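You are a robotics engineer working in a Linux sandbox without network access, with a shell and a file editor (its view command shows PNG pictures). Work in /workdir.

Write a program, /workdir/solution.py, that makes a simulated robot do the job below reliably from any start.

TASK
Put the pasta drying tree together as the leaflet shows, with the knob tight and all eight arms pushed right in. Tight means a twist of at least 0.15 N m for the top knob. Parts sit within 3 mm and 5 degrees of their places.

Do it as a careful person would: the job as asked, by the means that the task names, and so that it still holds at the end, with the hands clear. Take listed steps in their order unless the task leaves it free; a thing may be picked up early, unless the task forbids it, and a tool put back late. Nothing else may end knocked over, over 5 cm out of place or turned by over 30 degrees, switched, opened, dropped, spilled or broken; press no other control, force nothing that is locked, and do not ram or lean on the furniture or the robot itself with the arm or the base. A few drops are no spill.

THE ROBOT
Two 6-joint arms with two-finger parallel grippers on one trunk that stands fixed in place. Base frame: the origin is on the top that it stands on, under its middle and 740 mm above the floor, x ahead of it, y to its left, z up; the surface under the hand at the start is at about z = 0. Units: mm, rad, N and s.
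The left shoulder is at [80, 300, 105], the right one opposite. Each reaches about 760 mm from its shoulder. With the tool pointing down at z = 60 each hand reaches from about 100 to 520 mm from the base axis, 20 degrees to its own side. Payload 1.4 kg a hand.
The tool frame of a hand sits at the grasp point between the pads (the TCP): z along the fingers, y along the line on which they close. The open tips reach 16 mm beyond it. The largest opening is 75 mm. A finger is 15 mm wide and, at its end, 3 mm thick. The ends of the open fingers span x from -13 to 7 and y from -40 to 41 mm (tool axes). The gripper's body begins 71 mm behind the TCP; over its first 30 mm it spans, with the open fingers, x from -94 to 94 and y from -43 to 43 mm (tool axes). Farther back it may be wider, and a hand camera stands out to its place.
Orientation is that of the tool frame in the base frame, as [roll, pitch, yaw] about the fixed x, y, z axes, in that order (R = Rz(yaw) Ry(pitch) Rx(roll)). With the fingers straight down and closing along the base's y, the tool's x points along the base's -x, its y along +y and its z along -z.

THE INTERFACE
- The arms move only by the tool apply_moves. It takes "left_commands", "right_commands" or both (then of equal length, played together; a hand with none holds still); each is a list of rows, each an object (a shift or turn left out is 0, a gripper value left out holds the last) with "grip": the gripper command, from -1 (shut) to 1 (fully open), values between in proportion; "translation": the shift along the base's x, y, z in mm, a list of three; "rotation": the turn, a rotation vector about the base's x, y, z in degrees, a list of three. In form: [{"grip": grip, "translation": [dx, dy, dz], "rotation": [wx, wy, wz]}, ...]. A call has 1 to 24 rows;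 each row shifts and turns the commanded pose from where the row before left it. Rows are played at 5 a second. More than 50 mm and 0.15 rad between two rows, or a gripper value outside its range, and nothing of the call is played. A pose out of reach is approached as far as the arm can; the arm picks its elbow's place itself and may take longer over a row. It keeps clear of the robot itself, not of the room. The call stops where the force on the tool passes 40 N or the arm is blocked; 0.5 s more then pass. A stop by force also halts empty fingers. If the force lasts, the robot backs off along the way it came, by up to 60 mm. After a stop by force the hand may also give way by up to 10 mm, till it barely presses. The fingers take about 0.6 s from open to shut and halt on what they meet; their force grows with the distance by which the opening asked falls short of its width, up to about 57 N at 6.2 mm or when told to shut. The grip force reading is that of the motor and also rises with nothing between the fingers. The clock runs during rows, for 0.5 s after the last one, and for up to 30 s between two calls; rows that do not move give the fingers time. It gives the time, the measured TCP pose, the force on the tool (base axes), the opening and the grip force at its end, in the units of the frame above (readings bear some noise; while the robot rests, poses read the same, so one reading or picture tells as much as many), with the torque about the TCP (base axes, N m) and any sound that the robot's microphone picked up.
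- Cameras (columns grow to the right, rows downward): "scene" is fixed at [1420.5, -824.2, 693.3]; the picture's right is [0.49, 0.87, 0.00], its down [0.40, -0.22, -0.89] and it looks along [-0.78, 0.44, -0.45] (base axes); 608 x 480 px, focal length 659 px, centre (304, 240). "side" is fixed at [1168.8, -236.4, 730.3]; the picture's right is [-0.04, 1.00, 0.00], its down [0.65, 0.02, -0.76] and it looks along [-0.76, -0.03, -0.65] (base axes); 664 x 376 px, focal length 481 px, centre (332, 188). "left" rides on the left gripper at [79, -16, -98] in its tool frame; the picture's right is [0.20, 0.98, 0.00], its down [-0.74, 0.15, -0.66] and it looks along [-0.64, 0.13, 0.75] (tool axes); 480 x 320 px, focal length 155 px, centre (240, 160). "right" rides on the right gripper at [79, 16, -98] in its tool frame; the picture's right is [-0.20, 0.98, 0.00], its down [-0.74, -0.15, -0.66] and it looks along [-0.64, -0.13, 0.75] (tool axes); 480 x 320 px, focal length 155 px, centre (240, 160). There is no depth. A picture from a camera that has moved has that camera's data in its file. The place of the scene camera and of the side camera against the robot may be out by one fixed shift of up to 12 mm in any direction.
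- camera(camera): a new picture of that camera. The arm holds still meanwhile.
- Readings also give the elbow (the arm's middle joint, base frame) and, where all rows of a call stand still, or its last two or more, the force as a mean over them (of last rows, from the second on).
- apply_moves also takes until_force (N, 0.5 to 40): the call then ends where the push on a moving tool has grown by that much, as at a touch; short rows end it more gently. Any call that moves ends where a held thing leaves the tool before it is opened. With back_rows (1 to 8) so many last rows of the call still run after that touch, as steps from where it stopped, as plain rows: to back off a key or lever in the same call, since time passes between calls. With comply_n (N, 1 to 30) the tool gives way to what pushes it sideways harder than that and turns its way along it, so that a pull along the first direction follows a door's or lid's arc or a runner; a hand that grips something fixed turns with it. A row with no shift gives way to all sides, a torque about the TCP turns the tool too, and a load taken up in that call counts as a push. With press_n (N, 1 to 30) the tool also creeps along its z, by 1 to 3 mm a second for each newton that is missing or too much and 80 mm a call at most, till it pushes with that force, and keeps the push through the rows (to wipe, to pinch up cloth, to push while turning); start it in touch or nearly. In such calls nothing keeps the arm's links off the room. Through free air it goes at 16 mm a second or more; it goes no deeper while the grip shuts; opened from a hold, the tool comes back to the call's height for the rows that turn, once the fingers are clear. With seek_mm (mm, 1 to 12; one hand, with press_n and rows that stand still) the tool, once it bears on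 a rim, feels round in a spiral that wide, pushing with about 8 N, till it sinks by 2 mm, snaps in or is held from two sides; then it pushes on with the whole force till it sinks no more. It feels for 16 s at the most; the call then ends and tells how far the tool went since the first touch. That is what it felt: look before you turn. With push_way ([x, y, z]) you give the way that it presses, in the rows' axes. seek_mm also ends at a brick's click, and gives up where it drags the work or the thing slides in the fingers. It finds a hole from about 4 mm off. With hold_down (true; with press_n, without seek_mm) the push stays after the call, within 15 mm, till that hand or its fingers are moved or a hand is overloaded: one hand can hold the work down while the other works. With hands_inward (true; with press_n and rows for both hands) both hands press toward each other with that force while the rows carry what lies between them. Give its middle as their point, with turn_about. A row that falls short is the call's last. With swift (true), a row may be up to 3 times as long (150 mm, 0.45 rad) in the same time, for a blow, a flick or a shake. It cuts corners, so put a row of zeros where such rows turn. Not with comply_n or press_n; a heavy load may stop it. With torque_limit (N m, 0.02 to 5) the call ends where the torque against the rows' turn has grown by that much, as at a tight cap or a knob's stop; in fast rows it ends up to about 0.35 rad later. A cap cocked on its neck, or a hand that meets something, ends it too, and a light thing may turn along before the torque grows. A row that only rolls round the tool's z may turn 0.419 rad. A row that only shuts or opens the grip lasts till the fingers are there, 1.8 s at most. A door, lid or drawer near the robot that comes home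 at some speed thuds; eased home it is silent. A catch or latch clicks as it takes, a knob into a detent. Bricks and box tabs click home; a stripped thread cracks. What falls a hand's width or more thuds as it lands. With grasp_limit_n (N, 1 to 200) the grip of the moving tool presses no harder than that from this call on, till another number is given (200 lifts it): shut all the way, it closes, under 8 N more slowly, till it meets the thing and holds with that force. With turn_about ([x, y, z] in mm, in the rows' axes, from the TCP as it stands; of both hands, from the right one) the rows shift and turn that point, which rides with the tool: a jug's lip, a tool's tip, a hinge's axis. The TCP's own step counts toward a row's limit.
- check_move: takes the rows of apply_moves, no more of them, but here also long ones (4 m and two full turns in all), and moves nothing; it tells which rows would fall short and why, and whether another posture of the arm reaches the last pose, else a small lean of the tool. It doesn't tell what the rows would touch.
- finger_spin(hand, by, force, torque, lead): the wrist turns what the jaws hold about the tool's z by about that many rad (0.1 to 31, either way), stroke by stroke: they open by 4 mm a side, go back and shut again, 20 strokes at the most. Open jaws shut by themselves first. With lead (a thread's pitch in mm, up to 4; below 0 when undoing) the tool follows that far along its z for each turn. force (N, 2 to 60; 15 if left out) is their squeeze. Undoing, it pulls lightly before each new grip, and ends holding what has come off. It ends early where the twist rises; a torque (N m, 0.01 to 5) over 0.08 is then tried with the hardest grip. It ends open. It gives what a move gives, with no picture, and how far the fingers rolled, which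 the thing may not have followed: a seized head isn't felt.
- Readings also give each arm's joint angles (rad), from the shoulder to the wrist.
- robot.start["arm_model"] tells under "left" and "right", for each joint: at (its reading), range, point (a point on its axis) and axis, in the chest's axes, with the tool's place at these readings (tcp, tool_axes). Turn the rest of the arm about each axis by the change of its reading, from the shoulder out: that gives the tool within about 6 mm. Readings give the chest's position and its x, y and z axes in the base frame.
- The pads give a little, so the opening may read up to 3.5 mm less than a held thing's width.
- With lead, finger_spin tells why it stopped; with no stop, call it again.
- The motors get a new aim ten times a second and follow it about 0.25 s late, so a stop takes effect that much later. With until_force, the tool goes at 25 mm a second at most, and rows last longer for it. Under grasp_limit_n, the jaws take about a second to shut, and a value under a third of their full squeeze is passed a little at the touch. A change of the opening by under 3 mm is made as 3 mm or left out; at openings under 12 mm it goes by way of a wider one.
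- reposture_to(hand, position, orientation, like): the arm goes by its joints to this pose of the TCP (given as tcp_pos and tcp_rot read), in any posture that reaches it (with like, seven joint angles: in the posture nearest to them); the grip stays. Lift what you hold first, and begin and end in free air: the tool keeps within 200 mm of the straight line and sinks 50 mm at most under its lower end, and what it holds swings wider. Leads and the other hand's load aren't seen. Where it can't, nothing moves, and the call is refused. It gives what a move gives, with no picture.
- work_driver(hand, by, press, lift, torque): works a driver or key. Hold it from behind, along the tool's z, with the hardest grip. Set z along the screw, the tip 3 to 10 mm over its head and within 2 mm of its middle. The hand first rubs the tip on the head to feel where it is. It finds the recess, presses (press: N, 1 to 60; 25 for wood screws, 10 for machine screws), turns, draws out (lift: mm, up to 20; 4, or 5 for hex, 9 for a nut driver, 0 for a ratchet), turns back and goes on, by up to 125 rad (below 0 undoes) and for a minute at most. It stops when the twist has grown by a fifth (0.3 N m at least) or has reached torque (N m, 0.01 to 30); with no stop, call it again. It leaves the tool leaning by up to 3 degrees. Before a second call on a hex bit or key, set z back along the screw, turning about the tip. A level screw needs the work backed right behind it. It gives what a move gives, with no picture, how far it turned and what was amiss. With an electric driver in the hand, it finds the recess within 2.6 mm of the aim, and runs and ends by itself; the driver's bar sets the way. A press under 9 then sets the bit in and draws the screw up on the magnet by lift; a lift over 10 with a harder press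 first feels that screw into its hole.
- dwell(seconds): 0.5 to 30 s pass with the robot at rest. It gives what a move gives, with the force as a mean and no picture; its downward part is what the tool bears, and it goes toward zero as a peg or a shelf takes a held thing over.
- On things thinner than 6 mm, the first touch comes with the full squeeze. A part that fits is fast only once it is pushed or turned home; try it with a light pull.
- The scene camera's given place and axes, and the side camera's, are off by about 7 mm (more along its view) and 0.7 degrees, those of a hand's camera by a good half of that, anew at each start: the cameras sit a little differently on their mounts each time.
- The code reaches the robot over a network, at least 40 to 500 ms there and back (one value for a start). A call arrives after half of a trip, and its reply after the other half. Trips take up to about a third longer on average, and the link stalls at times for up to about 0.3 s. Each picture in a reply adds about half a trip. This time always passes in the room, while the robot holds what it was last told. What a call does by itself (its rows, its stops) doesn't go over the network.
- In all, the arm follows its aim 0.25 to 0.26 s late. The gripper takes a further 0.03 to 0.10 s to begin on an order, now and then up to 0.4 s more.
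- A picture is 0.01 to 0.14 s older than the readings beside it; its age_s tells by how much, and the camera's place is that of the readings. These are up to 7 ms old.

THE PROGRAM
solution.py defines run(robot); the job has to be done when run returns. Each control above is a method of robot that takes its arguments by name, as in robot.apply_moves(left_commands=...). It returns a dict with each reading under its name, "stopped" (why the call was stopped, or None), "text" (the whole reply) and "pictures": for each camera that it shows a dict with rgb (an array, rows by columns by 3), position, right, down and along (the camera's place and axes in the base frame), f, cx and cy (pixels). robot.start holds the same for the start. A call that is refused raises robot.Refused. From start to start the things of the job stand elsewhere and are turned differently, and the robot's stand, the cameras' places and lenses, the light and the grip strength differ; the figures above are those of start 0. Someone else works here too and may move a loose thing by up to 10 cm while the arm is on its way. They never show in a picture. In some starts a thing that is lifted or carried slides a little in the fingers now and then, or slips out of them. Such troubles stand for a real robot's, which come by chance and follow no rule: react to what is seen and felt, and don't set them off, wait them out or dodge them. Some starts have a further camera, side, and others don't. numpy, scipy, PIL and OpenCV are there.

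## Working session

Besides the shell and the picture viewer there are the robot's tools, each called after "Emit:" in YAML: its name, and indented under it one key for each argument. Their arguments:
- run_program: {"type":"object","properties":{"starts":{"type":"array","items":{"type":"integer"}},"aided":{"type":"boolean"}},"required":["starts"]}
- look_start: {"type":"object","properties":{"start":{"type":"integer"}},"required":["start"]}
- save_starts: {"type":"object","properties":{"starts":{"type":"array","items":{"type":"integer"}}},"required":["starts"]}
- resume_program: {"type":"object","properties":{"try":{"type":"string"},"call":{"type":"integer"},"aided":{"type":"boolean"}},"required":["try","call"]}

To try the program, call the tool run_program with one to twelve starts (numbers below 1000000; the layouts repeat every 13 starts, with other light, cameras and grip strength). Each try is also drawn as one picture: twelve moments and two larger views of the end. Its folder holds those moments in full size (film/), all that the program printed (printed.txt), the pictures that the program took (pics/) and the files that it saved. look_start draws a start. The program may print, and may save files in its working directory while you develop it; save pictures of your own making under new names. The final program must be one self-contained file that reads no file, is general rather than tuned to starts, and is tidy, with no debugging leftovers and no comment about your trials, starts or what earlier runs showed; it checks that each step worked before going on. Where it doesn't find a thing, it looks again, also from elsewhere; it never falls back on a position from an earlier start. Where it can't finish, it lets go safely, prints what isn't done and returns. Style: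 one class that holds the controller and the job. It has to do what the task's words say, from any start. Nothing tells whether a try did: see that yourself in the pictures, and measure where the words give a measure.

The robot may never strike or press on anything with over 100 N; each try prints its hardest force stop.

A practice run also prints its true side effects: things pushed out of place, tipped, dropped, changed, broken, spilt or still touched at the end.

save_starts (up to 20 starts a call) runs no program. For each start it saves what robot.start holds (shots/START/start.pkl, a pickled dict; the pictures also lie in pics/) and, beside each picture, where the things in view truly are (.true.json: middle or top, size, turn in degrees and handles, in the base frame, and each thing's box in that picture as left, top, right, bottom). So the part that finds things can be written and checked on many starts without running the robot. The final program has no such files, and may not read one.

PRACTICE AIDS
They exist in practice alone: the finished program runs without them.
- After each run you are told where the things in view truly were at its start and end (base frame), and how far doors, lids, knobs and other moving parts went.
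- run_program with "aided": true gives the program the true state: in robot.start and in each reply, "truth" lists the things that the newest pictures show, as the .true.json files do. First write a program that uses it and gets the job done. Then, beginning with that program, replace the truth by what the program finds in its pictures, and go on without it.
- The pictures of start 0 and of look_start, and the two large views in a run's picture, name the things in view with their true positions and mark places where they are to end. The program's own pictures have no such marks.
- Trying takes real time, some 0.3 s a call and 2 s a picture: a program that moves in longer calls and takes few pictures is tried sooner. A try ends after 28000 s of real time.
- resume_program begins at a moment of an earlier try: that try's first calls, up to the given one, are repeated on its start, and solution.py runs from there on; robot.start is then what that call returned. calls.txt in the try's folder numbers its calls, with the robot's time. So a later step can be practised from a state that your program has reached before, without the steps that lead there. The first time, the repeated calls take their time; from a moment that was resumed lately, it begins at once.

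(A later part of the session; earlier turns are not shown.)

```bash
cd /workdir && cat src/picture.py src/finder.py src/world.py
```

```text
# ---------------------------------------------------------------- pictures

def ramp(value, zero, one):
    return np.clip((value - zero) / (one - zero), 0, 1)


class Picture:
    """A camera picture with its pinhole model; the pose has x right, y down and z along the view."""

    WAYS = 8

    def __init__(self, shot):
        self.image = cv2.GaussianBlur(np.asarray(shot['rgb'], np.float32), (0, 0), 0.6)
        self.f = shot['f']
        self.centre = np.array([shot['cx'] - 0.5, shot['cy'] - 0.5])
        self.size = np.array(self.image.shape[1::-1])
        u, _, vt = np.linalg.svd(np.stack([shot['right'], shot['down'], shot['along']], 1))
        self.pose = pose(u @ vt, shot['position'])
        red, green, blue = np.log(self.image + 4).transpose(2, 0, 1)
        self.tones = np.stack([red - green, blue - green, green], -1)
        across, down = (cv2.Sobel(self.image, cv2.CV_32F, i, 1 - i) / 8 for i in (1, 0))
        xx, xy, yy = (np.sum(a * b, 2) for a, b in ((across, across), (across, down), (down, down)))
        steps = [np.sqrt(np.abs(np.cos(a) ** 2 * xx + np.sin(2 * a) * xy + np.sin(a) ** 2 * yy), dtype=np.float32)
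                 for a in circle(self.WAYS) / 2]
        self.edges = np.array([cv2.GaussianBlur(ramp(step - steps[i - self.WAYS // 2], 1.0, 9.0), (0, 0), 1.0)
                               for i, step in enumerate(steps)])
        self.colours = {}

    def classify(self, table):
        """Tells wood, table and robot apart, given the table's tones in this camera."""
        red, blue, light = (self.tones - np.float32(table)).transpose(2, 0, 1)
        glare = ramp(self.image[..., 0], 238, 248) * ramp(blue, 0.09, 0.03)
        wood = np.maximum(glare, ramp(red - 0.7 * blue, 0.2, 0.34) * ramp(red, 0.1, 0.2))
        self.colours = {'wood': wood, 'pale': wood * ramp(light, -1.7, -1.2),
                        'dark': np.maximum(wood * ramp(light, 0.2, -0.1), ramp(light, -0.9, -1.3)),
                        'robot': ramp(light, 0.0, -0.4) * ramp(red, 0.42, 0.32),
                        'table': ramp(np.hypot(red, 0.8 * blue), 0.11, 0.07) * ramp(light, -1.3, -1.0)}

    def project(self, points):
        return self.centre + self.f * points[..., :2] / np.maximum(points[..., 2:], 1e-3)

    def inside(self, pixels, border=2):
        return np.all((pixels >= border) & (pixels <= self.size - 1 - border), -1)

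    def sample(self, image, pixels):
        pixels = np.ascontiguousarray(pixels, np.float32)
        return cv2.remap(image, pixels, None, cv2.INTER_LINEAR, borderMode=cv2.BORDER_REPLICATE)

    def on_plane(self, camera, height=0.0):
        """Where each pixel's ray meets a level plane; far away if it doesn't."""
        flat = (np.stack(np.meshgrid(*map(np.arange, self.size)), -1) - self.centre) / self.f
        rays = flat @ camera[:3, :2].T + camera[:3, 2]
        return camera[:2, 3] + rays[..., :2] * (camera[2, 3] - height) / np.maximum(-rays[..., 2:], 1e-3)


class Outline:
    """The edges that a shape shows in a picture, and their fit to that picture."""

    def __init__(self, picture, shape, X, hidden):
        """X is the shape's pose in the camera's frame; hidden tells which points there other things cover."""
        self.picture, self.shape = picture, shape
        eye = inv(X)[:3, 3]
        P, D, out = shape.contours(eye)
        seen = apply(X, P)
        pixels = picture.project(seen)
        length = norm(picture.project(apply(X, P + D)) - pixels)
        keep = np.flatnonzero((seen[:, 2] > 20) & picture.inside(pixels, 4) & (length > 0.05))
        spacing = max(1.5, length[keep].sum() / 260)
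        keep = keep[np.diff(np.cumsum(length[keep]) // spacing, prepend=-1) > 0]
        keep = keep[~shape.hides(eye, P[keep])]
        keep = keep[~hidden(seen[keep])]
        self.points, self.steps, self.outward = P[keep], D[keep], out[keep]
        self.lengths = np.maximum(length[keep], spacing)
        self.outer = self.outward.any(1)
        self.length = self.lengths.sum()

    def at(self, X):
        """Pixels, outward normals, and how the pixels follow a small move of the shape."""
        picture, seen = self.picture, apply(X, self.points)
        pixels = picture.project(seen)
        lens = np.concatenate([np.tile(picture.f * np.eye(2), (len(seen), 1, 1)),
                               (picture.centre - pixels)[..., None]], 2) @ X[:3, :3] / seen[:, 2, None, None]
        normals = unit(np.einsum('nij,nj->ni', lens, self.steps))[:, ::-1] * [1, -1]
        normals[np.einsum('ni,nij,nj->n', normals, lens, self.outward) < 0] *= -1
        return pixels, normals, np.concatenate([lens, np.cross(self.points[:, None], lens)], 2)

    def spread(self, X, cov):
        """The ways in which the pose is unsure (columns, one sigma each), and the pixels that each amounts to."""
        _, normals, flow = self.at(X)
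        rows = np.einsum('ni,nij->nj', normals, flow)
        root = np.linalg.cholesky(cov + 1e-12 * np.eye(6))
        sizes, ways = np.linalg.eigh(root.T @ rows.T @ rows @ root / len(rows))
        return root @ ways, np.sqrt(sizes.clip(0))

    def guesses(self, X, cov, rng):
        """The few poses within the uncertainty at which the outline lies best on edges."""
        ways, sizes = self.spread(X, cov)
        if sizes[-1] < 0.7:
            return [X]
        picture, some = self.picture, slice(None, None, 1 + len(self.points) // 70)
        pixels, normals, flow = (a[some] for a in self.at(X))
        draws = 1.3 * rng.standard_normal((int(min(9000, 3 * np.prod(1 + 3 * sizes))), 6)) * (sizes > 0.35)
        draws[0] = 0
        shifted = pixels + (draws @ (flow @ ways).reshape(-1, 6).T).reshape(len(draws), -1, 2)
        u, v = np.clip(np.rint(shifted).astype(np.int32), 0, picture.size - 1).transpose(2, 0, 1)
        way = np.rint(np.arctan2(normals[:, 1], normals[:, 0]) / np.pi * picture.WAYS).astype(int) % picture.WAYS
        colour = picture.sample(picture.colours[self.shape.colour], shifted - 1.5 * normals * self.outer[some, None])
        score = np.mean((0.25 + picture.edges[way, v, u]) * colour, 1) - 0.004 * np.sum(draws ** 2, 1)
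        found = []
        for _ in range(3):
            best = draws[score.argmax()]
            found.append(X @ twist(ways @ best))
            score[norm((draws - best) * sizes) < 2.5] = -1
            if score.max() < 0:
                break
        return found

    def offsets(self, pixels, normals, reach):
        """How far along its normal each point finds an edge, and how clear that edge is."""
        picture, along = self.picture, np.arange(-reach - 1, reach + 1.1, 0.5)
        profile = picture.sample(picture.image, pixels[:, None] + along[:, None] * normals[:, None])
        step = norm(profile[:, 2:] - profile[:, :-2])
        peaks = (step[:, 1:-1] >= step[:, :-2]) & (step[:, 1:-1] > step[:, 2:])
        score = np.minimum(step[:, 1:-1], 30) * peaks * np.exp(-0.5 * (along[2:-2] / reach) ** 2)
        i, j = np.arange(len(score)), score.argmax(1)
        a, b, c = step[i, j], step[i, j + 1], step[i, j + 2]
        offset = along[j + 2] + np.clip(0.25 * (a - c) / np.minimum(a - 2 * b + c, -1e-6), -0.5, 0.5)
        inner = pixels + (offset - 1.5 * self.outer)[:, None] * normals
        colour = picture.sample(picture.colours[self.shape.colour], inner[None])[0]
        return offset, ramp(score[i, j], 4, 14) * ramp(colour, 0.1, 0.5)

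    def refine(self, X, prior, cov, reaches):
        """Draws the pose onto the edges. Gives it, the share of edges found, and what they tell of prior's error."""
        stiffness = np.linalg.inv(cov + 1e-12 * np.eye(6))
        for reach in reaches:
            pixels, normals, flow = self.at(X)
            offset, clear = self.offsets(pixels, normals, reach)
            rows, so_far, x = np.einsum('ni,nij->nj', normals, flow), untwist(inv(prior) @ X), np.zeros(6)
            for _ in range(3):
                weight = clear * np.minimum(self.lengths, 3) / (1 + ((offset - rows @ x) * 2.5 / reach) ** 2) ** 2
                information, pull = rows.T @ (rows * weight[:, None]), rows.T @ (weight * offset)
                x = np.linalg.solve(information + stiffness, pull - stiffness @ so_far)
            X = X @ twist(x)
        worth = self.lengths * np.where(self.outer, 1, 0.35)
        share = np.sum(worth * ramp(clear, 0, 0.5) * ramp(np.abs(offset - rows @ x), 1.2, 0.6)) / worth.sum()
        return X, share, information, information @ so_far + pull


def match(picture, shape, X, cov, hidden, rng, outline=None):
    """Fits a shape whose pose in the camera's frame is about X. Gives what refine gives and the edges' length."""
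    outline = outline or Outline(picture, shape, X, hidden)
    if outline.length < 20:
        return None
    fits = [outline.refine(guess, X, cov, (3, 2)) for guess in outline.guesses(X, cov, rng)]
    best = max(fits, key=lambda fit: fit[1])[0]
    if gap(best, X)[0] > 0.7 or gap(best, X)[1] > DEG:
        outline = Outline(picture, shape, best, hidden)
    return (*outline.refine(best, X, cov, (2, 1.5, 1.5)), outline.length) if outline.length >= 20 else None


# ---------------------------------------------------------------- finding things that lie on the table

def hull(pixels):
    return cv2.convexHull(np.float32(pixels))


def centroid(polygon):
    moments = cv2.moments(polygon)
    return np.array([moments['m10'], moments['m01']]) / max(moments['m00'], 1e-6)


def overlap(a, b):
    """The share of their union that two convex polygons have in common."""
    common = cv2.intersectConvexConvex(a, b)[0]
    return common / (cv2.contourArea(a) + cv2.contourArea(b) - common)


class Finder:
    """Tells what the patches of wood in one picture are, and how they lie."""

    def __init__(self, picture, camera, doubt, hidden):
        """doubt is the covariance of the camera's pose; hidden tells which points in its frame are covered."""
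        self.picture, self.camera, self.doubt, self.hidden = picture, camera, doubt, hidden

    def ground(self, pixels, height):
        rays = (pixels - self.picture.centre) / self.picture.f @ self.camera[:3, :2].T + self.camera[:3, 2]
        return self.camera[:3, 3] + rays * (self.camera[2, 3] - height) / np.maximum(-rays[..., 2:], 1e-3)

    def silhouette(self, shape, X):
        return hull(self.picture.project(apply(X, shape.corners)))

    def patches(self, known):
        """The outlines and colours of the patches of wood on the table, less the known (shape, pose) pairs."""
        picture = self.picture
        taken = np.zeros(picture.size[::-1], np.uint8)
        for shape, T in known:
            X = inv(self.camera) @ T
            if apply(X, shape.corners)[:, 2].min() > 5:
                cv2.fillConvexPoly(taken, np.int32(self.silhouette(shape, X).round()), 1)
        taken = cv2.dilate(taken, np.ones((5, 5))) > 0
        wood = cv2.morphologyEx(np.uint8(picture.colours['wood'] > 0.5), cv2.MORPH_CLOSE, np.ones((2, 2)))
        count, labels, boxes, centres = cv2.connectedComponentsWithStats(np.uint8((wood > 0) & ~taken))
        for label in range(1, count):
            far = norm(self.ground(centres[label], 15) - self.camera[:3, 3])
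            if boxes[label, 4] < max(45, (18 * picture.f / far) ** 2) or far > 5 * picture.f:
                continue
            patch = np.uint8(labels == label)
            ring = (cv2.dilate(patch, np.ones((11, 11))) > cv2.dilate(patch, np.ones((5, 5)))) & ~taken
            table = ring & (picture.colours['table'] > 0.5)
            if table.sum() > 0.4 * ring.sum():
                light = picture.tones[..., 2]
                yield hull(np.argwhere(patch)[:, ::-1]), np.percentile(light[patch > 0], 80) - np.median(light[table])

    def guesses(self, outline, shape):
        """The poses, one for each rest, in which a shape would cover a patch best: (overlap, pose)."""
        centre, back = centroid(outline), inv(self.camera)
        flat = self.ground(outline[:, 0], 15)[:, :2]
        corners = cv2.boxPoints(cv2.minAreaRect(np.float32(flat)))
        yaws = rz(np.arctan2(*(corners[1] - corners[0])[::-1]) + circle(24))
        for rest in shape.rests:
            middle = apply(rest, shape.middle)
            poses = moved(yaws @ moved(rest, -middle), self.ground(centre, middle[2]))
            fits = []
            for T in poses:
                drawn = self.silhouette(shape, back @ T)
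                if not 0.4 < cv2.contourArea(drawn) / (cv2.contourArea(outline) + 1) < 2.2:
                    continue
                aside = centre - centroid(drawn)
                fits.append((overlap(np.float32(drawn + aside), outline),
                             moved(T, self.ground(centre + aside, middle[2]) - self.ground(centre, middle[2]))))
            yield from sorted(fits, key=lambda fit: -fit[0])[:2]

    def leeway(self, shape, T):
        """How far a guessed pose may be off, as a covariance in the shape's frame."""
        middle = apply(T, shape.middle)
        sight = middle - self.camera[:3, 3]
        flat, view = adjoint(inv(T) @ pose(p=middle)), adjoint(inv(T))
        cov = view @ self.doubt @ view.T + flat @ np.diag(sigmas((40, 40, 0.5), (0.3, 0.3, 5)) ** 2) @ flat.T
        across = np.linalg.svd(sight[None])[2][1:] @ np.linalg.inv(flat)[:3]
        noise = (1.5 + 1.5 * norm(sight) / self.picture.f) ** 2 * np.eye(2)
        return cov - cov @ across.T @ np.linalg.solve(across @ cov @ across.T + noise, across @ cov)

    def identify(self, outline, dark, shapes, rng):
        """The shapes that fit a patch, best first: (score, shape, guessed pose, fit)."""
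        guesses = [(cover, shape, T) for shape in shapes if (shape.colour == 'dark') == (dark < -0.3)
                   for cover, T in self.guesses(outline, shape)]
        found, best = [], max((guess[0] for guess in guesses), default=0)
        for cover, shape, T in guesses:
            if cover > max(0.55, best - 0.17):
                fit = match(self.picture, shape, inv(self.camera) @ T, self.leeway(shape, T), self.hidden, rng)
                if fit:
                    found.append((fit[1] + 0.5 * overlap(self.silhouette(shape, fit[0]), outline) - 0.5, shape, T, fit))
        return sorted(found, key=lambda item: -item[0])


# ---------------------------------------------------------------- what is known of the world

def sigmas(shifts, degrees):
    return np.r_[np.broadcast_to(shifts, 3), np.broadcast_to(degrees, 3) * DEG]


class Body:
    """A part or a camera. Its pose is held relative to its parent: the table (None), a hand or another body."""

    def __init__(self, name, shape, T, parent):
        self.name, self.shape, self.pose, self.parent = name, shape, T, parent
        self.state = None
        self.seen = self.missed = -1
        self.fitted = False


class World:
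    """A Kalman filter over the errors of the arms, the cameras' mounts and the places of the parts."""

    # An arm's errors: its mount, and for each joint an offset, flex, play and an unforeseeable rest; link lengths.
    MOUNT, OFFSET, FLEX, PLAY, SLOP, LENGTHS = (slice(6 * i, 6 * i + 6) for i in range(6))
    SLOP_SIGMA = np.array([0.12, 0.08, 0.08, 0.12, 0.15, 0.2]) * DEG
    ARM_SIGMA = np.r_[sigmas(2.5, 0.25), np.array([1, 1.5, 1.5, 2, 2, 2]) * DEG, np.full(6, 1e-4 * DEG),
                      np.full(6, 0.15 * DEG), SLOP_SIGMA, np.full(6, 0.7)]

    def __init__(self, start, rng):
        self.rng = rng
        self.cov = np.diag(np.tile(self.ARM_SIGMA, 2) ** 2)
        stand = np.vstack([np.vstack([adjoint(pose(p=-BASE[hand])), np.zeros((30, 6))]) for hand in HANDS])
        self.cov += stand @ np.diag(sigmas(2, (0.8, 0.8, 0.1)) ** 2) @ stand.T
        self.errors = {hand: np.zeros(36) for hand in HANDS}
        self.joints = {hand: ik(hand, read_pose(start, hand)) for hand in HANDS}
        self.opening = {hand: start[hand + '_gripper_width'] for hand in HANDS}
        self.bodies, self.parts, self.cameras, self.mounts = [], [], {}, {}
        self.table_tones, self.calibrations, self.looks = {}, dict.fromkeys(HANDS, 0), 0
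        for name, shot in start['pictures'].items():
            T = Picture(shot).pose
            if name in HANDS:
                self.mounts[name] = inv(read_pose(start, name)) @ T
                self.cameras[name] = self.add(name, None, self.mounts[name], sigmas((2.7, 2.7, 4.5), 0.3), name)
            else:
                self.cameras[name] = self.add(name, None, T, sigmas((8, 8, 12), 0.6))

    def add(self, name, shape, T, sigma, parent=None):
        body = Body(name, shape, T, parent)
        body.state = slice(len(self.cov), len(self.cov) + 6)
        self.cov = np.pad(self.cov, (0, 6))
        self.loosen(body, sigma)
        self.bodies.append(body)
        if shape:
            self.parts.append(body)
        return body

    @staticmethod
    def arm_state(hand):
        return slice(0, 36) if hand == 'left' else slice(36, 72)

    def arm(self, hand, q):
        """The tool's true pose at these readings, and how it moves with each of the arm's errors."""
        e, load = self.errors[hand], weight_torques(chain(hand, q))
        lean = np.tanh(load / 50)
        links = LINKS.copy()
        stretched = ((1, 0), (2, 0), (2, 2), (3, 0), (3, 2), (4, 2))
        links[tuple(zip(*stretched))] += e[self.LENGTHS]
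        base = pose(p=BASE[hand])
        mount = base @ twist(e[self.MOUNT]) @ inv(base)
        bent = q + e[self.OFFSET] + e[self.FLEX] * load + e[self.PLAY] * lean + e[self.SLOP]
        frames = [mount @ F for F in chain(hand, bent, links)]
        turns = screws(frames)
        slides = np.array([np.r_[frames[i - 1][:3, axis], 0, 0, 0] for i, axis in stretched]).T
        return frames[-1], np.hstack([adjoint(mount @ base), turns, turns * load, turns * lean, turns, slides])

    def readings_for(self, hand, T):
        """The joint readings at which the tool truly has this pose."""
        q = wanted = ik(hand, T)
        for _ in range(3):
            q = q + wanted - ik(hand, self.arm(hand, q)[0])
        return q

    def place(self, thing):
        """The pose of a body or a hand in the base frame."""
        if thing is None:
            return np.eye(4)
        if thing in HANDS:
            return self.arm(thing, self.joints[thing])[0]
        return self.place(thing.parent) @ thing.pose

    def sway(self, thing):
        """The small move, in the base frame, that each error in the state gives a body or a hand."""
        if isinstance(thing, Body):
            J = self.sway(thing.parent)
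            J[:, thing.state] = adjoint(self.place(thing))
            return J
        J = np.zeros((6, len(self.cov)))
        if thing:
            J[:, self.arm_state(thing)] = self.arm(thing, self.joints[thing])[1]
        return J

    def relative(self, body, to):
        """How the errors move a body against another thing, in the body's own frame."""
        return adjoint(inv(self.place(body))) @ (self.sway(body) - self.sway(to))

    def doubt(self, body, to=None):
        H = self.relative(body, to)
        return H @ self.cov @ H.T

    def read(self, hand, q):
        """Takes new joint readings. The farther a joint has gone, the less is known of its slop."""
        change = np.abs(q - self.joints[hand])
        kept = np.exp(-change / 0.3 - 0.25 * np.tanh(change / (0.4 * DEG)))
        rows = np.arange(72)[self.arm_state(hand)][self.SLOP]
        self.errors[hand][self.SLOP] *= kept
        self.cov[rows] *= kept[:, None]
        self.cov[:, rows] *= kept
        self.cov[rows, rows] += self.SLOP_SIGMA ** 2 * (1 - kept ** 2)
        self.joints[hand] = q

    def loosen(self, body, sigma, frame=None):
        """Allows for an unknown move of a body, in its own axes or about another frame."""
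        A = np.eye(6) if frame is None else adjoint(inv(self.place(body)) @ frame)
        self.cov[body.state, body.state] += A @ np.diag(sigma ** 2) @ A.T

    def attach(self, body, parent):
        """Lets a body move with another parent from now on."""
        H = self.relative(body, parent)
        body.pose, body.parent = inv(self.place(parent)) @ self.place(body), parent
        self.cov[body.state] = H @ self.cov
        self.cov[:, body.state] = self.cov @ H.T

    def reset(self, body, parent, T, sigma):
        """Forgets where a body was and puts it at a pose relative to a parent."""
        body.pose, body.parent = T, parent
        self.cov[body.state] = 0
        self.cov[:, body.state] = 0
        self.loosen(body, sigma)

    def correct(self, H, information, pull):
        """A Kalman step for a measurement of H times the errors, in information form."""
        spread = self.cov @ H.T
        gain = spread @ np.linalg.inv(np.eye(len(H)) + information @ H @ spread)
        step = gain @ pull
        self.cov -= gain @ information @ spread.T
        self.cov = (self.cov + self.cov.T) / 2
        for hand in HANDS:
            self.errors[hand] += step[self.arm_state(hand)]
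        for body in self.bodies:
            body.pose = body.pose @ twist(step[body.state])

    def constrain(self, body, to, frame, wanted, sigma):
        """Takes it as known that a frame on a body has the wanted pose, in the axes with a finite sigma."""
        T = self.place(body) @ frame
        information = np.diag(1 / sigma ** 2)
        self.correct(adjoint(inv(frame)) @ self.relative(body, to), information, information @ untwist(inv(T) @ wanted))

    def arm_balls(self, hand):
        """The places and radii of the balls that make up an arm."""
        T = self.place(hand)
        frames = chain(hand, ik(hand, T))
        groups = [(T, hand_balls(hand, self.opening[hand]))] + [(frames[i], b) for i, b in LINK_BALLS.items()]
        return np.vstack([carry(F, b) for F, b in groups]), np.concatenate([b[:, 3] for _, b in groups])

    def screen(self, name, without=(), camera=None):
        """A test of which points in a camera's frame are hidden from it by the robot or by parts."""
        arms = [hand for hand in HANDS if camera is None or hand != name]
        camera = self.place(self.cameras[name]) if camera is None else camera
        eye, fingers = camera[:3, 3], 2 * len(FINGER_BALLS)
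        covers = [(part.shape, inv(self.place(part)), -0.3) for part in self.parts if part not in without]
        covers += [(fingers_shape(round(self.opening[hand], 1)),
                    self.cameras[hand].pose @ inv(camera) if hand == name else inv(self.place(hand)),
                    1.2 if hand == name else 2.5) for hand in HANDS if hand not in without]
        centres, radii = (np.concatenate([a[fingers:] for a in both]) for both in zip(*map(self.arm_balls, arms)))
        apart = norm(centres - eye) > radii + 25

        def hidden(points):
            points = apply(camera, points)
            mask = (to_segment(centres[apart], eye, points) < radii[apart]).any(1)
            for shape, back, grow in covers:
                mask[~mask] = shape.hides(apply(back, eye), apply(back, points[~mask]), grow)
            return mask
        return hidden

    def shows(self, hand, tool, points):
        """The share of the points that a hand's camera would have in view, or in front of it, from a tool pose."""
        camera = tool @ self.cameras[hand].pose
        seen = apply(inv(camera), points)
        within = (np.abs(seen[:, 0]) < 1.35 * seen[:, 2]) & (np.abs(seen[:, 1]) < 0.93 * seen[:, 2])
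        return np.mean(within & ~self.screen(hand, camera=camera)(seen - 24 * unit(seen)))

    def develop(self, name, shot):
        """Makes a picture ready for matching, and takes the arm's readings from it."""
        picture = Picture(shot)
        if name in HANDS:
            self.read(name, ik(name, picture.pose @ inv(self.mounts[name])))
        red, blue = picture.tones[..., 0], picture.tones[..., 1]
        near = norm(picture.on_plane(self.place(self.cameras[name])) - [120, -200]) < 380
        green = near & (red < -0.07) & (blue < -0.05) & (blue > -0.32) & (picture.tones[..., 2] > 4)
        count, tones = self.table_tones.get(name, (300, (-0.19, -0.17, 4.8)))
        if green.sum() > 0.7 * count:
            self.table_tones[name] = count, tones = max(count, green.sum()), np.median(picture.tones[green], 0)
        picture.classify(tones)
        self.looks += 1
        return picture

    def take(self, H, fit, X, floor):
        """Corrects the filter by a fit, allowing for errors that all its edges have in common."""
        view = adjoint(inv(X))
        distance = norm(X[:3, 3])
        common = np.diag(floor ** 2) + view @ np.diag(sigmas((0, 0, 0.003 * distance), 0.04) ** 2) @ view.T
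        soften = np.linalg.inv(np.eye(6) + fit[2] @ common)
        self.correct(H, soften @ fit[2], soften @ fit[3])

    def see_fingers(self, hand, picture):
        """Learns how a hand's camera sits from where it shows the fingers."""
        camera = self.cameras[hand]
        H, X = -adjoint(inv(self.place(hand))) @ (self.sway(camera) - self.sway(hand)), inv(camera.pose)
        fit = match(picture, fingers_shape(round(self.opening[hand], 1)), X, H @ self.cov @ H.T,
                    self.screen(hand, [hand]), self.rng)
        if fit and fit[1] > 0.7:
            self.take(H, fit, X, sigmas(1.2, 0.6))
            self.calibrations[hand] += 1

    def see_part(self, name, picture, part, slack=None):
        """Matches one part, if need be with added slack. True if found, False if missed, None if out of view."""
        camera = self.cameras[name]
        X, H = inv(self.place(camera)) @ self.place(part), self.relative(part, camera)
        cov = H @ self.cov @ H.T + (0 if slack is None else slack)
        fit = match(picture, part.shape, X, cov + np.diag(sigmas(0.2, 0.2) ** 2), self.screen(name, [part]), self.rng)
        if not fit or (fit[1] < 0.6 and fit[4] < 45):
            return None
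        if fit[1] < 0.6:
            part.missed = self.looks
            return False
        if slack is not None:
            self.cov[part.state, part.state] += slack
        self.take(H, fit, X, sigmas(0.15, 0.15))
        part.seen = self.looks
        return True

    def see(self, name, picture):
        """Corrects the filter by all that a picture shows, the clearest things first."""
        if name in HANDS and self.calibrations[name] < 3 and self.opening[name] > 70:
            self.see_fingers(name, picture)
        back = inv(self.place(self.cameras[name]))

        def rank(part):
            seen = apply(back @ self.place(part), part.shape.edges[::9, 0])
            shown = (seen[:, 2] > 20) & picture.inside(picture.project(seen))
            return np.sum(shown / np.maximum(norm(seen), 80) ** 2) * (0.1 if part.name == 'dowel' else 1)
        ranks = {part: rank(part) for part in self.parts}
        for part in sorted(self.parts, key=ranks.get, reverse=True):
            if ranks[part] > 0:
                self.see_part(name, picture, part)
```

```bash
cd /workdir && cat src/room.py src/control.py
```

```text
# ---------------------------------------------------------------- where the arms can go

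JOINT_REACH = np.array([450, 420, 330, 240, 180, 110.0])


class Room:
    """The table, what stands on it besides the parts, and the free ways between these."""

    CELL, CORNER, CELLS, TALLEST = 10.0, np.array([-400.0, -1100.0, 0.0]), (140, 160), 290
    FOOTPRINTS = (((0, 0), 75), (BASE['left'][:2], 125), (BASE['right'][:2], 125))
    LEEWAY = 5 * DEG

    def __init__(self, world, rng):
        self.world, self.rng = world, rng
        self.views, self.refused = [], {hand: [] for hand in HANDS}
        self.cells = self.CORNER[:2] + self.CELL * np.indices(self.CELLS).transpose(1, 2, 0)
        self.table, self.wall = np.zeros(self.CELLS), (EX, -200.0)
        self.set_heights(np.full(self.CELLS, self.TALLEST))

    def set_heights(self, heights):
        self.heights = heights
        filled = (np.arange(40) * self.CELL <= heights[..., None]) & (heights[..., None] > 0)
        self.space = (ndimage.distance_transform_edt(~filled, self.CELL) - self.CELL).astype(np.float32)

    def lookup(self, field, points):
        cells = (points - self.CORNER[:field.ndim]) / self.CELL
        return ndimage.map_coordinates(field, np.moveaxis(cells, -1, 0), order=1, mode='nearest')

    def note(self, name, picture):
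        """Keeps what a picture tells of free space: wherever table or wood shows, nothing else stands."""
        table = picture.colours['table'] > 0.5
        other = (~table & (picture.colours['wood'] < 0.5)).astype(np.uint8)
        broad = cv2.morphologyEx(other, cv2.MORPH_OPEN, np.ones((5, 5)))
        drawn = cv2.morphologyEx(broad & (picture.colours['robot'] < 0.5), cv2.MORPH_CLOSE, np.ones((21, 21)))
        free = table | ((broad | drawn) == 0)
        coarse = np.stack(np.meshgrid(*[np.arange(0, n, 4) for n in picture.size]), -1)
        rays = unit(np.concatenate([coarse - picture.centre, np.full(coarse.shape[:2] + (1,), picture.f)], -1))
        covered = self.world.screen(name, self.world.parts)(3000 * rays.reshape(-1, 3)).reshape(coarse.shape[:2])
        covered = cv2.resize(covered.astype(np.uint8), None, fx=4, fy=4)[:picture.size[1], :picture.size[0]] > 0
        kinds = np.where(covered, 0, 1 + free + table).astype(np.uint8)
        self.views.append((name, self.world.joints.get(name), picture.f, picture.centre, kinds))

    def remap(self):
        """Carves the fixed obstacles and the table's outline out of all noted pictures."""
        levels = np.arange(0, self.TALLEST, 20)
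        voxels = np.concatenate([np.repeat(self.cells[:, :, None], len(levels), 2),
                                 np.broadcast_to(levels[:, None], self.CELLS + (len(levels), 1))], -1)
        votes = np.zeros((4,) + voxels.shape[:3], np.int16)
        for name, q, f, centre, kinds in self.views:
            camera = self.world.cameras[name].pose
            seen = apply(inv(camera if q is None else self.world.arm(name, q)[0] @ camera), voxels)
            pixels = np.rint(centre + f * seen[..., :2] / np.maximum(seen[..., 2:], 1e-3))
            shown = (seen[..., 2] > 30) & np.all((pixels >= 0) & (pixels < kinds.shape[::-1]), -1)
            shown &= (norm(seen) < 750) | (q is None)
            kind = np.zeros(shown.shape, np.uint8)
            kind[shown] = kinds[tuple(pixels[shown].astype(int).T[::-1])]
            votes += kind == np.arange(4)[:, None, None, None]
        blocked, wood, table = votes[1:]
        green = ndimage.binary_opening(table[..., 0] > 0.5 * (wood + blocked)[..., 0], np.ones((3, 3)))
        labels, _ = ndimage.label(ndimage.binary_closing(green, np.ones((5, 5))))
        near = labels[(norm(self.cells - [150, -150]) < 250) & (labels > 0)]
        top = np.zeros(self.CELLS, np.uint8)
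        if len(near):
            top = cv2.fillConvexPoly(top, cv2.convexHull(np.argwhere(labels == np.bincount(near).argmax())[:, ::-1]
                                                         .astype(np.int32)), 1)
        standing = wood + table <= 0.2 * blocked
        spots = self.cells[top > 0]
        front = unit(np.linalg.eigh(np.cov(spots.T))[1][:, 0])
        front = min((rz(a)[:2, :2] @ front * np.sign(front[0]) for a in np.arange(-12, 13) * DEG),
                    key=lambda way: np.ptp(spots @ way))
        depth = self.cells @ front - min(spots @ front)
        own = np.any([norm(self.cells - centre) < radius for centre, radius in self.FOOTPRINTS], 0)
        solid = ndimage.binary_opening(standing[..., 0] & ~own & ((top > 0) | (depth < 400)), np.ones((5, 5)))
        overhang = ndimage.binary_dilation(solid, np.ones((11, 11))) & ~own
        standing &= solid[..., None] | (overhang[..., None] & (blocked > 1))
        standing = ndimage.binary_opening(standing, np.ones((3, 3, 1)))
        heights = np.minimum((standing * (levels + 20)).max(2), self.TALLEST)
        self.wall = np.r_[front, 0], min(spots @ front)
        self.set_heights(heights)
        self.table = ndimage.distance_transform_edt((top > 0) & ~own & (heights == 0), self.CELL) - self.CELL

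    def scene(self, skip=()):
        return [(part.shape, self.world.place(part)) for part in self.world.parts if part not in skip]

    @staticmethod
    def own_room(hand, frames, centres, radii, carried):
        """Distance to the robot's trunk and pole, and of the hand to its own arm."""
        base, front = BASE[hand], centres[:, :carried]
        room = [to_segment(centres, 0 * EZ, 68 * EZ) - 43 - radii,
                to_segment(centres, 25 * EX, np.array([-213.0, 0, 700])) - 28 - radii,
                to_segment(front, base, base + 87 * EZ) - 69 - radii[:carried],
                to_segment(front, frames[1][:, :3, 3], frames[2][:, :3, 3]) - 35 - radii[:carried],
                to_boxes(front - base, np.array([[(0, 0, 0), (35, 100, 20)]])) - 10 - radii[:carried]]
        return np.hstack(room).min(1)

    def clearance(self, hand, q, opening, scene, held=None, others=()):
        """The room round an arm at these joint angles. held is (shape, pose in the tool), and others are more
        balls to keep from. With no scene, only the robot counts."""
        if len(q) > 400:
            return np.concatenate([self.clearance(hand, part, opening, scene, held, others)
                                   for part in np.array_split(q, len(q) // 400 + 1)])
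        frames = chain(hand, q)
        groups = [(frames[6], hand_balls(hand, opening))] + ([(frames[6] @ held[1], held[0].balls)] if held else [])
        carried = sum(len(balls) for _, balls in groups)
        groups += [(frames[i], balls) for i, balls in LINK_BALLS.items()]
        centres = np.concatenate([carry(T, balls) for T, balls in groups], 1)
        radii = np.concatenate([balls[:, 3] for _, balls in groups])
        room = np.full(centres.shape[:2], 999.0)
        if scene is not None:
            room = np.min([centres[..., 2], self.lookup(self.space, centres) - 3,
                           centres @ self.wall[0] - self.wall[1] - 10], 0)
        for shape, T in scene or ():
            near = norm(centres - apply(T, shape.middle)) < shape.radius + radii + 45
            room[near] = np.minimum(room[near], to_boxes(apply(inv(T), centres[near]), shape.boxes))
        for at, sizes in others:
            room = np.minimum(room, (distances(centres.astype(np.float32), at.astype(np.float32)) - sizes).min(-1) - 4)
        room = np.minimum((room - radii).min(1), 3 * self.own_room(hand, frames, centres, radii, carried) - 3)
        for refused in self.refused[hand]:
            room = np.minimum(room, norm((q - refused) * JOINT_REACH) - 25)
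        return np.minimum(room, 45)

    def route(self, hand, start, goal, free, margin=22.0):
        """Joint angles to go by, in straight stretches that keep clear; None if there is no way."""
        ends = np.array([start, goal])
        at_ends = free(ends)

        def passable(a, b):
            q = np.linspace(a, b, int(norm((b - a) * JOINT_REACH) / 14) + 2)
            away = distances(q * JOINT_REACH, ends * JOINT_REACH)
            wanted = np.minimum(margin, (np.minimum(at_ends, 0.6 * at_ends) - 1.5 + 0.08 * away).min(1))
            return np.all(free(q[::5]) > wanted[::5]) and np.all(free(q) > wanted)
        if passable(start, goal):
            return ends
        for count, spread in ((150, 0.25), (400, 0.45), (900, 0.7)):
            share = np.clip(self.rng.uniform(-0.4, 1.4, (count, 1)), 0, 1)
            nodes = start + share * (goal - start) + spread * self.rng.uniform(0.3, 1.2, (count, 1)) * (
                self.rng.standard_normal((count, 6)) * [0.7, 0.7, 0.9, 1, 1, 1] - [0, 0.6, 0.4, 0, 0, 0])
            nodes = nodes[leeway(nodes) > 1.5 * self.LEEWAY]
            nodes = np.vstack([ends, nodes[free(nodes) > margin][:160]])
            lengths = distances(nodes * JOINT_REACH, nodes * JOINT_REACH) + 30
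            proven = set()
            for _ in range(count):
                costs, before = dijkstra(lengths, indices=0, return_predecessors=True)
                if np.isinf(costs[1]):
                    break
                path = [1]
                while path[-1]:
                    path.append(before[path[-1]])
                for step in zip(path, path[1:]):
                    if step not in proven and not passable(*nodes[list(step)]):
                        lengths[step] = lengths[step[::-1]] = 0
                        break
                    proven.add(step)
                else:
                    return nodes[path[::-1]]
        return None

    def viewpoints(self, hand, target, near, far, liking, count=9000):
        """Joint angles from which the hand's camera shows a point, best first. liking rates the camera's place."""
        rng, mount = self.rng, self.world.cameras[hand].pose
        away = unit(rng.standard_normal((count, 3)))
        away[:, 2] = np.abs(away[:, 2]) * 1.15 - 0.15
        away, distance = unit(away), rng.uniform(near, far, count)
        ray = unit(np.stack([rng.uniform(-0.8, 0.8, count), rng.uniform(-0.7, -0.3, count), np.ones(count)], 1))

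        def frame(z, hint):
            x = unit(np.cross(hint, z))
            return pose(np.stack([x, np.cross(z, x), z], -1))
        camera = moved(frame(-away, rng.standard_normal((count, 3))) @ inv(frame(ray, EY)),
                       target + away * distance[:, None])
        q = ik(hand, camera @ inv(mount))
        keep = leeway(q) > 1.6 * self.LEEWAY
        cost = (2 * (distance - near) / (far - near) + ray[:, 0] ** 2 - liking(away)
                + norm((q - self.world.joints[hand]) * JOINT_REACH) / 900)[keep]
        return q[keep][np.argsort(cost)]


# ---------------------------------------------------------------- the controller and the job

class Failure(Exception):
    """A step didn't work."""


class Assembler:
    """Drives the two arms and builds the tree."""

    DITHER = np.repeat([1.55, -1.42, 1.29, -1.17, 1.05, -0.94, 0.83, -0.72, 0.6, -0.45, 0, 0], 2)[:-1]
    PARKED = {hand: np.array([azimuth, -12, 65, 72, 0, 0]) * DEG for hand, azimuth in zip(HANDS, (10, -25))}
    STATIONS = {'right': ((-30, -1), (0, -1), (30, -1), (25, 1), (-10, 1), (-45, 1)),
                'left': ((-70, -1), (-40, -1), (-10, -1), (20, -1))}
    DITHER_WAYS = np.array([1, 1, -1, 1, -1, 1])

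    def __init__(self, robot):
        self.robot, self.reply = robot, robot.start
        self.rng = np.random.default_rng(0)
        self.world = World(robot.start, self.rng)
        self.room = Room(self.world, self.rng)
        self.aim = {hand: read_pose(robot.start, hand) for hand in HANDS}
        self.sag = {hand: np.zeros(6) for hand in HANDS}
        self.held, self.width = dict.fromkeys(HANDS), {}
        self.part, self.dowels = {}, []

    # ------------------------------------------------------------ moving

    def call(self, name, **arguments):
        self.reply = getattr(self.robot, name)(**arguments)
        for hand in HANDS:
            self.world.read(hand, ik(hand, read_pose(self.reply, hand)))
            self.world.opening[hand] = self.reply[hand + '_gripper_width']
        return self.reply

    def rows(self, hand, commands):
        poses = np.concatenate([self.aim[hand][None], fk(hand, commands)])
        turns = rotvec(poses[1:] @ inv(poses[:-1])) / DEG
        return [{'translation': step.tolist(), 'rotation': turn.tolist()}
                for step, turn in zip(np.diff(poses[:, :3, 3], axis=0), turns)]

    def play(self, commands, **options):
        """Plays joint commands, one for each row, for one hand or both; long steps are split."""
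        commands = {hand: np.vstack([ik(hand, self.aim[hand]), np.clip(q, Q_LOW + 0.02, Q_HIGH - 0.02)])
                    for hand, q in commands.items()}
        splits = 1
        for hand, q in commands.items():
            far, turn = gap(fk(hand, q[:-1]), fk(hand, q[1:]))
            splits = np.maximum(splits, np.ceil(np.maximum(far / 46, turn / 0.138)).astype(int))
        times = np.concatenate([i + np.arange(1, n + 1) / n for i, n in enumerate(splits)])
        commands = {hand: np.array([np.interp(times, np.arange(len(q)), joint) for joint in q.T]).T
                    for hand, q in commands.items()}
        for first in range(0, len(times), 24):
            batch = {hand: q[first:first + 24] for hand, q in commands.items()}
            for hand, q in batch.items():
                self.vet(hand, q)
            reply = self.call('apply_moves', **{hand + '_commands': self.rows(hand, q) for hand, q in batch.items()},
                              **options)
            halted = reply['stopped'] or 'out of reach' in reply['text']
            for hand, q in batch.items():
                self.aim[hand] = read_pose(reply, hand) if halted else fk(hand, q[-1])
            if halted:
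                raise Failure(f"a move was cut short ({reply['stopped']})")

    def vet(self, hand, commands):
        """Asks the robot about moves that pass close to itself, and remembers what it refuses."""
        if self.room.clearance(hand, commands, self.world.opening[hand], None,
                               others=[self.world.arm_balls(OTHER[hand])]).min() < 25:
            text = self.robot.check_move(**{hand + '_commands': self.rows(hand, commands)})['text']
            short = re.search(r'fall short: row (\d+)', text)
            if short:
                q = commands[int(short.group(1)) - 1]
                self.room.refused[hand].append(ik(hand, self.world.arm(hand, q)[0]))
                raise Failure(f'the {hand} arm would come too near the robot')

    def effort(self, hand, q, push=None):
        """How far the command has to lie beyond the readings to carry the load and to push (point, force)."""
        frames, part = chain(hand, q), self.held[hand]
        torque = np.zeros(6) if push is None else torques(frames, *push)
        if part:
            torque = torque + torques(frames, apply(frames[-1] @ part.pose, part.shape.middle), part.shape.weight * EZ)
        return SAG + self.sag[hand] + torque / STIFFNESS

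    def track(self, hand, readings, push=None):
        """Commands that lead the readings by the joints' friction."""
        q = self.world.joints[hand]
        lead = np.clip((ik(hand, self.aim[hand]) - self.effort(hand, q, push) - q) / friction(hand, q), -1, 1)
        commands = []
        for wanted in readings:
            lead, q = np.clip(lead + (wanted - q) / (0.12 * DEG), -1, 1), wanted
            commands.append(q + self.effort(hand, q, push) + friction(hand, q) * lead)
        return np.array(commands)

    def follow(self, hand, path, pace=42.0, push=None):
        """Goes through true joint angles, slowly at both ends."""
        if norm((path[-1] - path[0]) * JOINT_REACH) < 0.5 and len(path) == 2:
            return
        readings = np.array([self.world.joints[hand]] + [self.world.readings_for(hand, T) for T in fk(hand, path[1:])])
        marks = np.r_[0, np.cumsum(norm(np.diff(readings, axis=0) * JOINT_REACH) + 1e-6)]
        stops = [0.0]
        while stops[-1] < marks[-1]:
            stops.append(stops[-1] + min(pace, 8 + stops[-1], 5 + 0.45 * (marks[-1] - stops[-1])))
        stops += [marks[-1]] * 2
        self.play({hand: self.track(hand, np.array([np.interp(stops[1:], marks, joint) for joint in readings.T]).T, push)})

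    def slide(self, hand, *poses, pace=18.0, push=None):
        """Goes in straight lines through true tool poses."""
        stops = [self.world.place(hand)]
        for T in poses:
            stops += list(blend(stops[-1], T, np.linspace(0, 1, int(gap(stops[-1], T)[0] / 15) + 2)[1:]))
        self.follow(hand, ik(hand, np.array(stops)), pace, push)

    def settle(self, hand, T, tolerance=0.8, rounds=3, point=(0, 0, 0), learn=True):
        """Brings a point on the tool to its place in a true pose, shaking the joints free of their friction."""
        for _ in range(rounds):
            wanted = self.world.readings_for(hand, T)
            shake = np.outer(self.DITHER, friction(hand, wanted) * self.DITHER_WAYS)
            self.play({hand: wanted + self.effort(hand, wanted) + shake})
            self.sag[hand] += 0.8 * learn * np.clip(wanted - self.world.joints[hand], -DEG, DEG)
            miss, turn = gap(self.world.place(hand) @ pose(p=point), T @ pose(p=point))
            if miss < tolerance and turn < tolerance * DEG / 2:
                break

    def approach(self, hand, T, way):
        """Comes to a true pose along a way, and on the last stretch makes up for what the arm lags."""
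        self.slide(hand, moved(T, -1.5 * way), moved(T, -way))
        self.sag[hand] += np.clip(self.world.readings_for(hand, moved(T, -way)) - self.world.joints[hand], -DEG, DEG)
        self.slide(hand, T)

    def grip(self, hand, opening, force=200):
        self.call('apply_moves', **{hand + '_commands': [{'grip': float(np.clip(opening / 37.5 - 1, -1, 1))}] * 2},
                  grasp_limit_n=force)
        return self.world.opening[hand]

    def carried(self, hand):
        return self.held[hand] and (self.held[hand].shape, self.held[hand].pose)

    def freedom(self, hand, skip=(), others=None, opening=None):
        """The room that an arm has at any joint angles, as things stand."""
        scene = self.room.scene([self.held[hand], *skip])
        others = [self.world.arm_balls(OTHER[hand])] if others is None else others
        return lambda q: self.room.clearance(hand, q, opening or self.world.opening[hand], scene,
                                             self.carried(hand), others)

    def posture(self, hand):
        return ik(hand, self.world.place(hand))

    def travel(self, hand, goal):
        """Goes to true joint angles by a free way; the other arm makes room if it has to."""
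        free = self.freedom(hand)
        alone = self.freedom(hand, others=[])
        path = None
        if free(goal[None])[0] > min(15, alone(goal[None])[0] - 0.1):
            path = self.room.route(hand, self.posture(hand), goal, free)
        if path is None:
            self.park(OTHER[hand])
            path = self.room.route(hand, self.posture(hand), goal, self.freedom(hand))
        if path is None:
            raise Failure(f'no free way for the {hand} arm')
        self.sag[hand] *= np.exp(-norm(path[-1] - path[0]))
        self.follow(hand, path)

    def park(self, hand):
        """Draws an arm up and out of the other one's way."""
        path = self.room.route(hand, self.posture(hand), self.PARKED[hand], self.freedom(hand))
        if path is None:
            raise Failure(f'the {hand} arm is hemmed in')
        self.follow(hand, path)

    # ------------------------------------------------------------ looking

    def snap(self, camera):
        return self.world.develop(camera, self.robot.camera(camera=camera)['pictures'][camera])

    def look(self, camera):
        picture = self.snap(camera)
        self.world.see(camera, picture)
        return picture

    def view(self, hand, targets, near, far, liking=lambda away: 0.0, reserved=()):
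        """Takes a hand's camera to where it shows these points, keeping clear of reserved balls."""
        world, targets = self.world, np.atleast_2d(targets)
        candidates = self.room.viewpoints(hand, targets.mean(0), near, far, liking)[:350]
        free = self.freedom(hand, others=[world.arm_balls(OTHER[hand]), *reserved])
        candidates = candidates[free(candidates) > 18][:40] if len(candidates) else candidates
        shown = [world.shows(hand, T, targets) for T in fk(hand, candidates)]
        for i in np.argsort(np.arange(len(shown)) / 120 - np.array(shown))[:3]:
            if shown[i] >= 0.5:
                path = self.room.route(hand, self.posture(hand), candidates[i], self.freedom(hand))
                if path is not None:
                    self.follow(hand, path)
                    return True
        return False

    def rise(self, hand):
        """Goes up from the start, leaning the tool as the wrist needs it; an arm that is swung aside goes on a bit."""
        start, azimuth = read_pose(self.reply, hand), self.world.joints[hand][0]
        facing = rz(azimuth)
        heights = np.linspace(start[2, 3], 345, 12)
        lean = facing @ ry(-np.interp(heights, (start[2, 3], 250, 345), (0, 34, 55)) * DEG) @ inv(facing)
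        commands = ik(hand, moved(lean @ pose(start[:3, :3]), start[:3, 3] + np.outer(heights - start[2, 3], EZ)))
        commands[:, 0] += 0.06 * azimuth
        self.play({hand: np.vstack([commands[:1], commands, commands[-1:], commands[-1:]])})

    def survey(self):
        """Sweeps each hand's camera over the table from above everything that may stand on it."""
        for hand, stations in self.STATIONS.items():
            postures = [np.array([azimuth, 1, 72, 75, -29 * side, 108 * side]) * DEG for azimuth, side in stations]
            for goal in postures:
                self.follow(hand, np.array([self.posture(hand), goal]), 60)
                self.room.note(hand, self.scan(hand))
        self.room.remap()

    def scan(self, camera):
        return self.look(camera)
```

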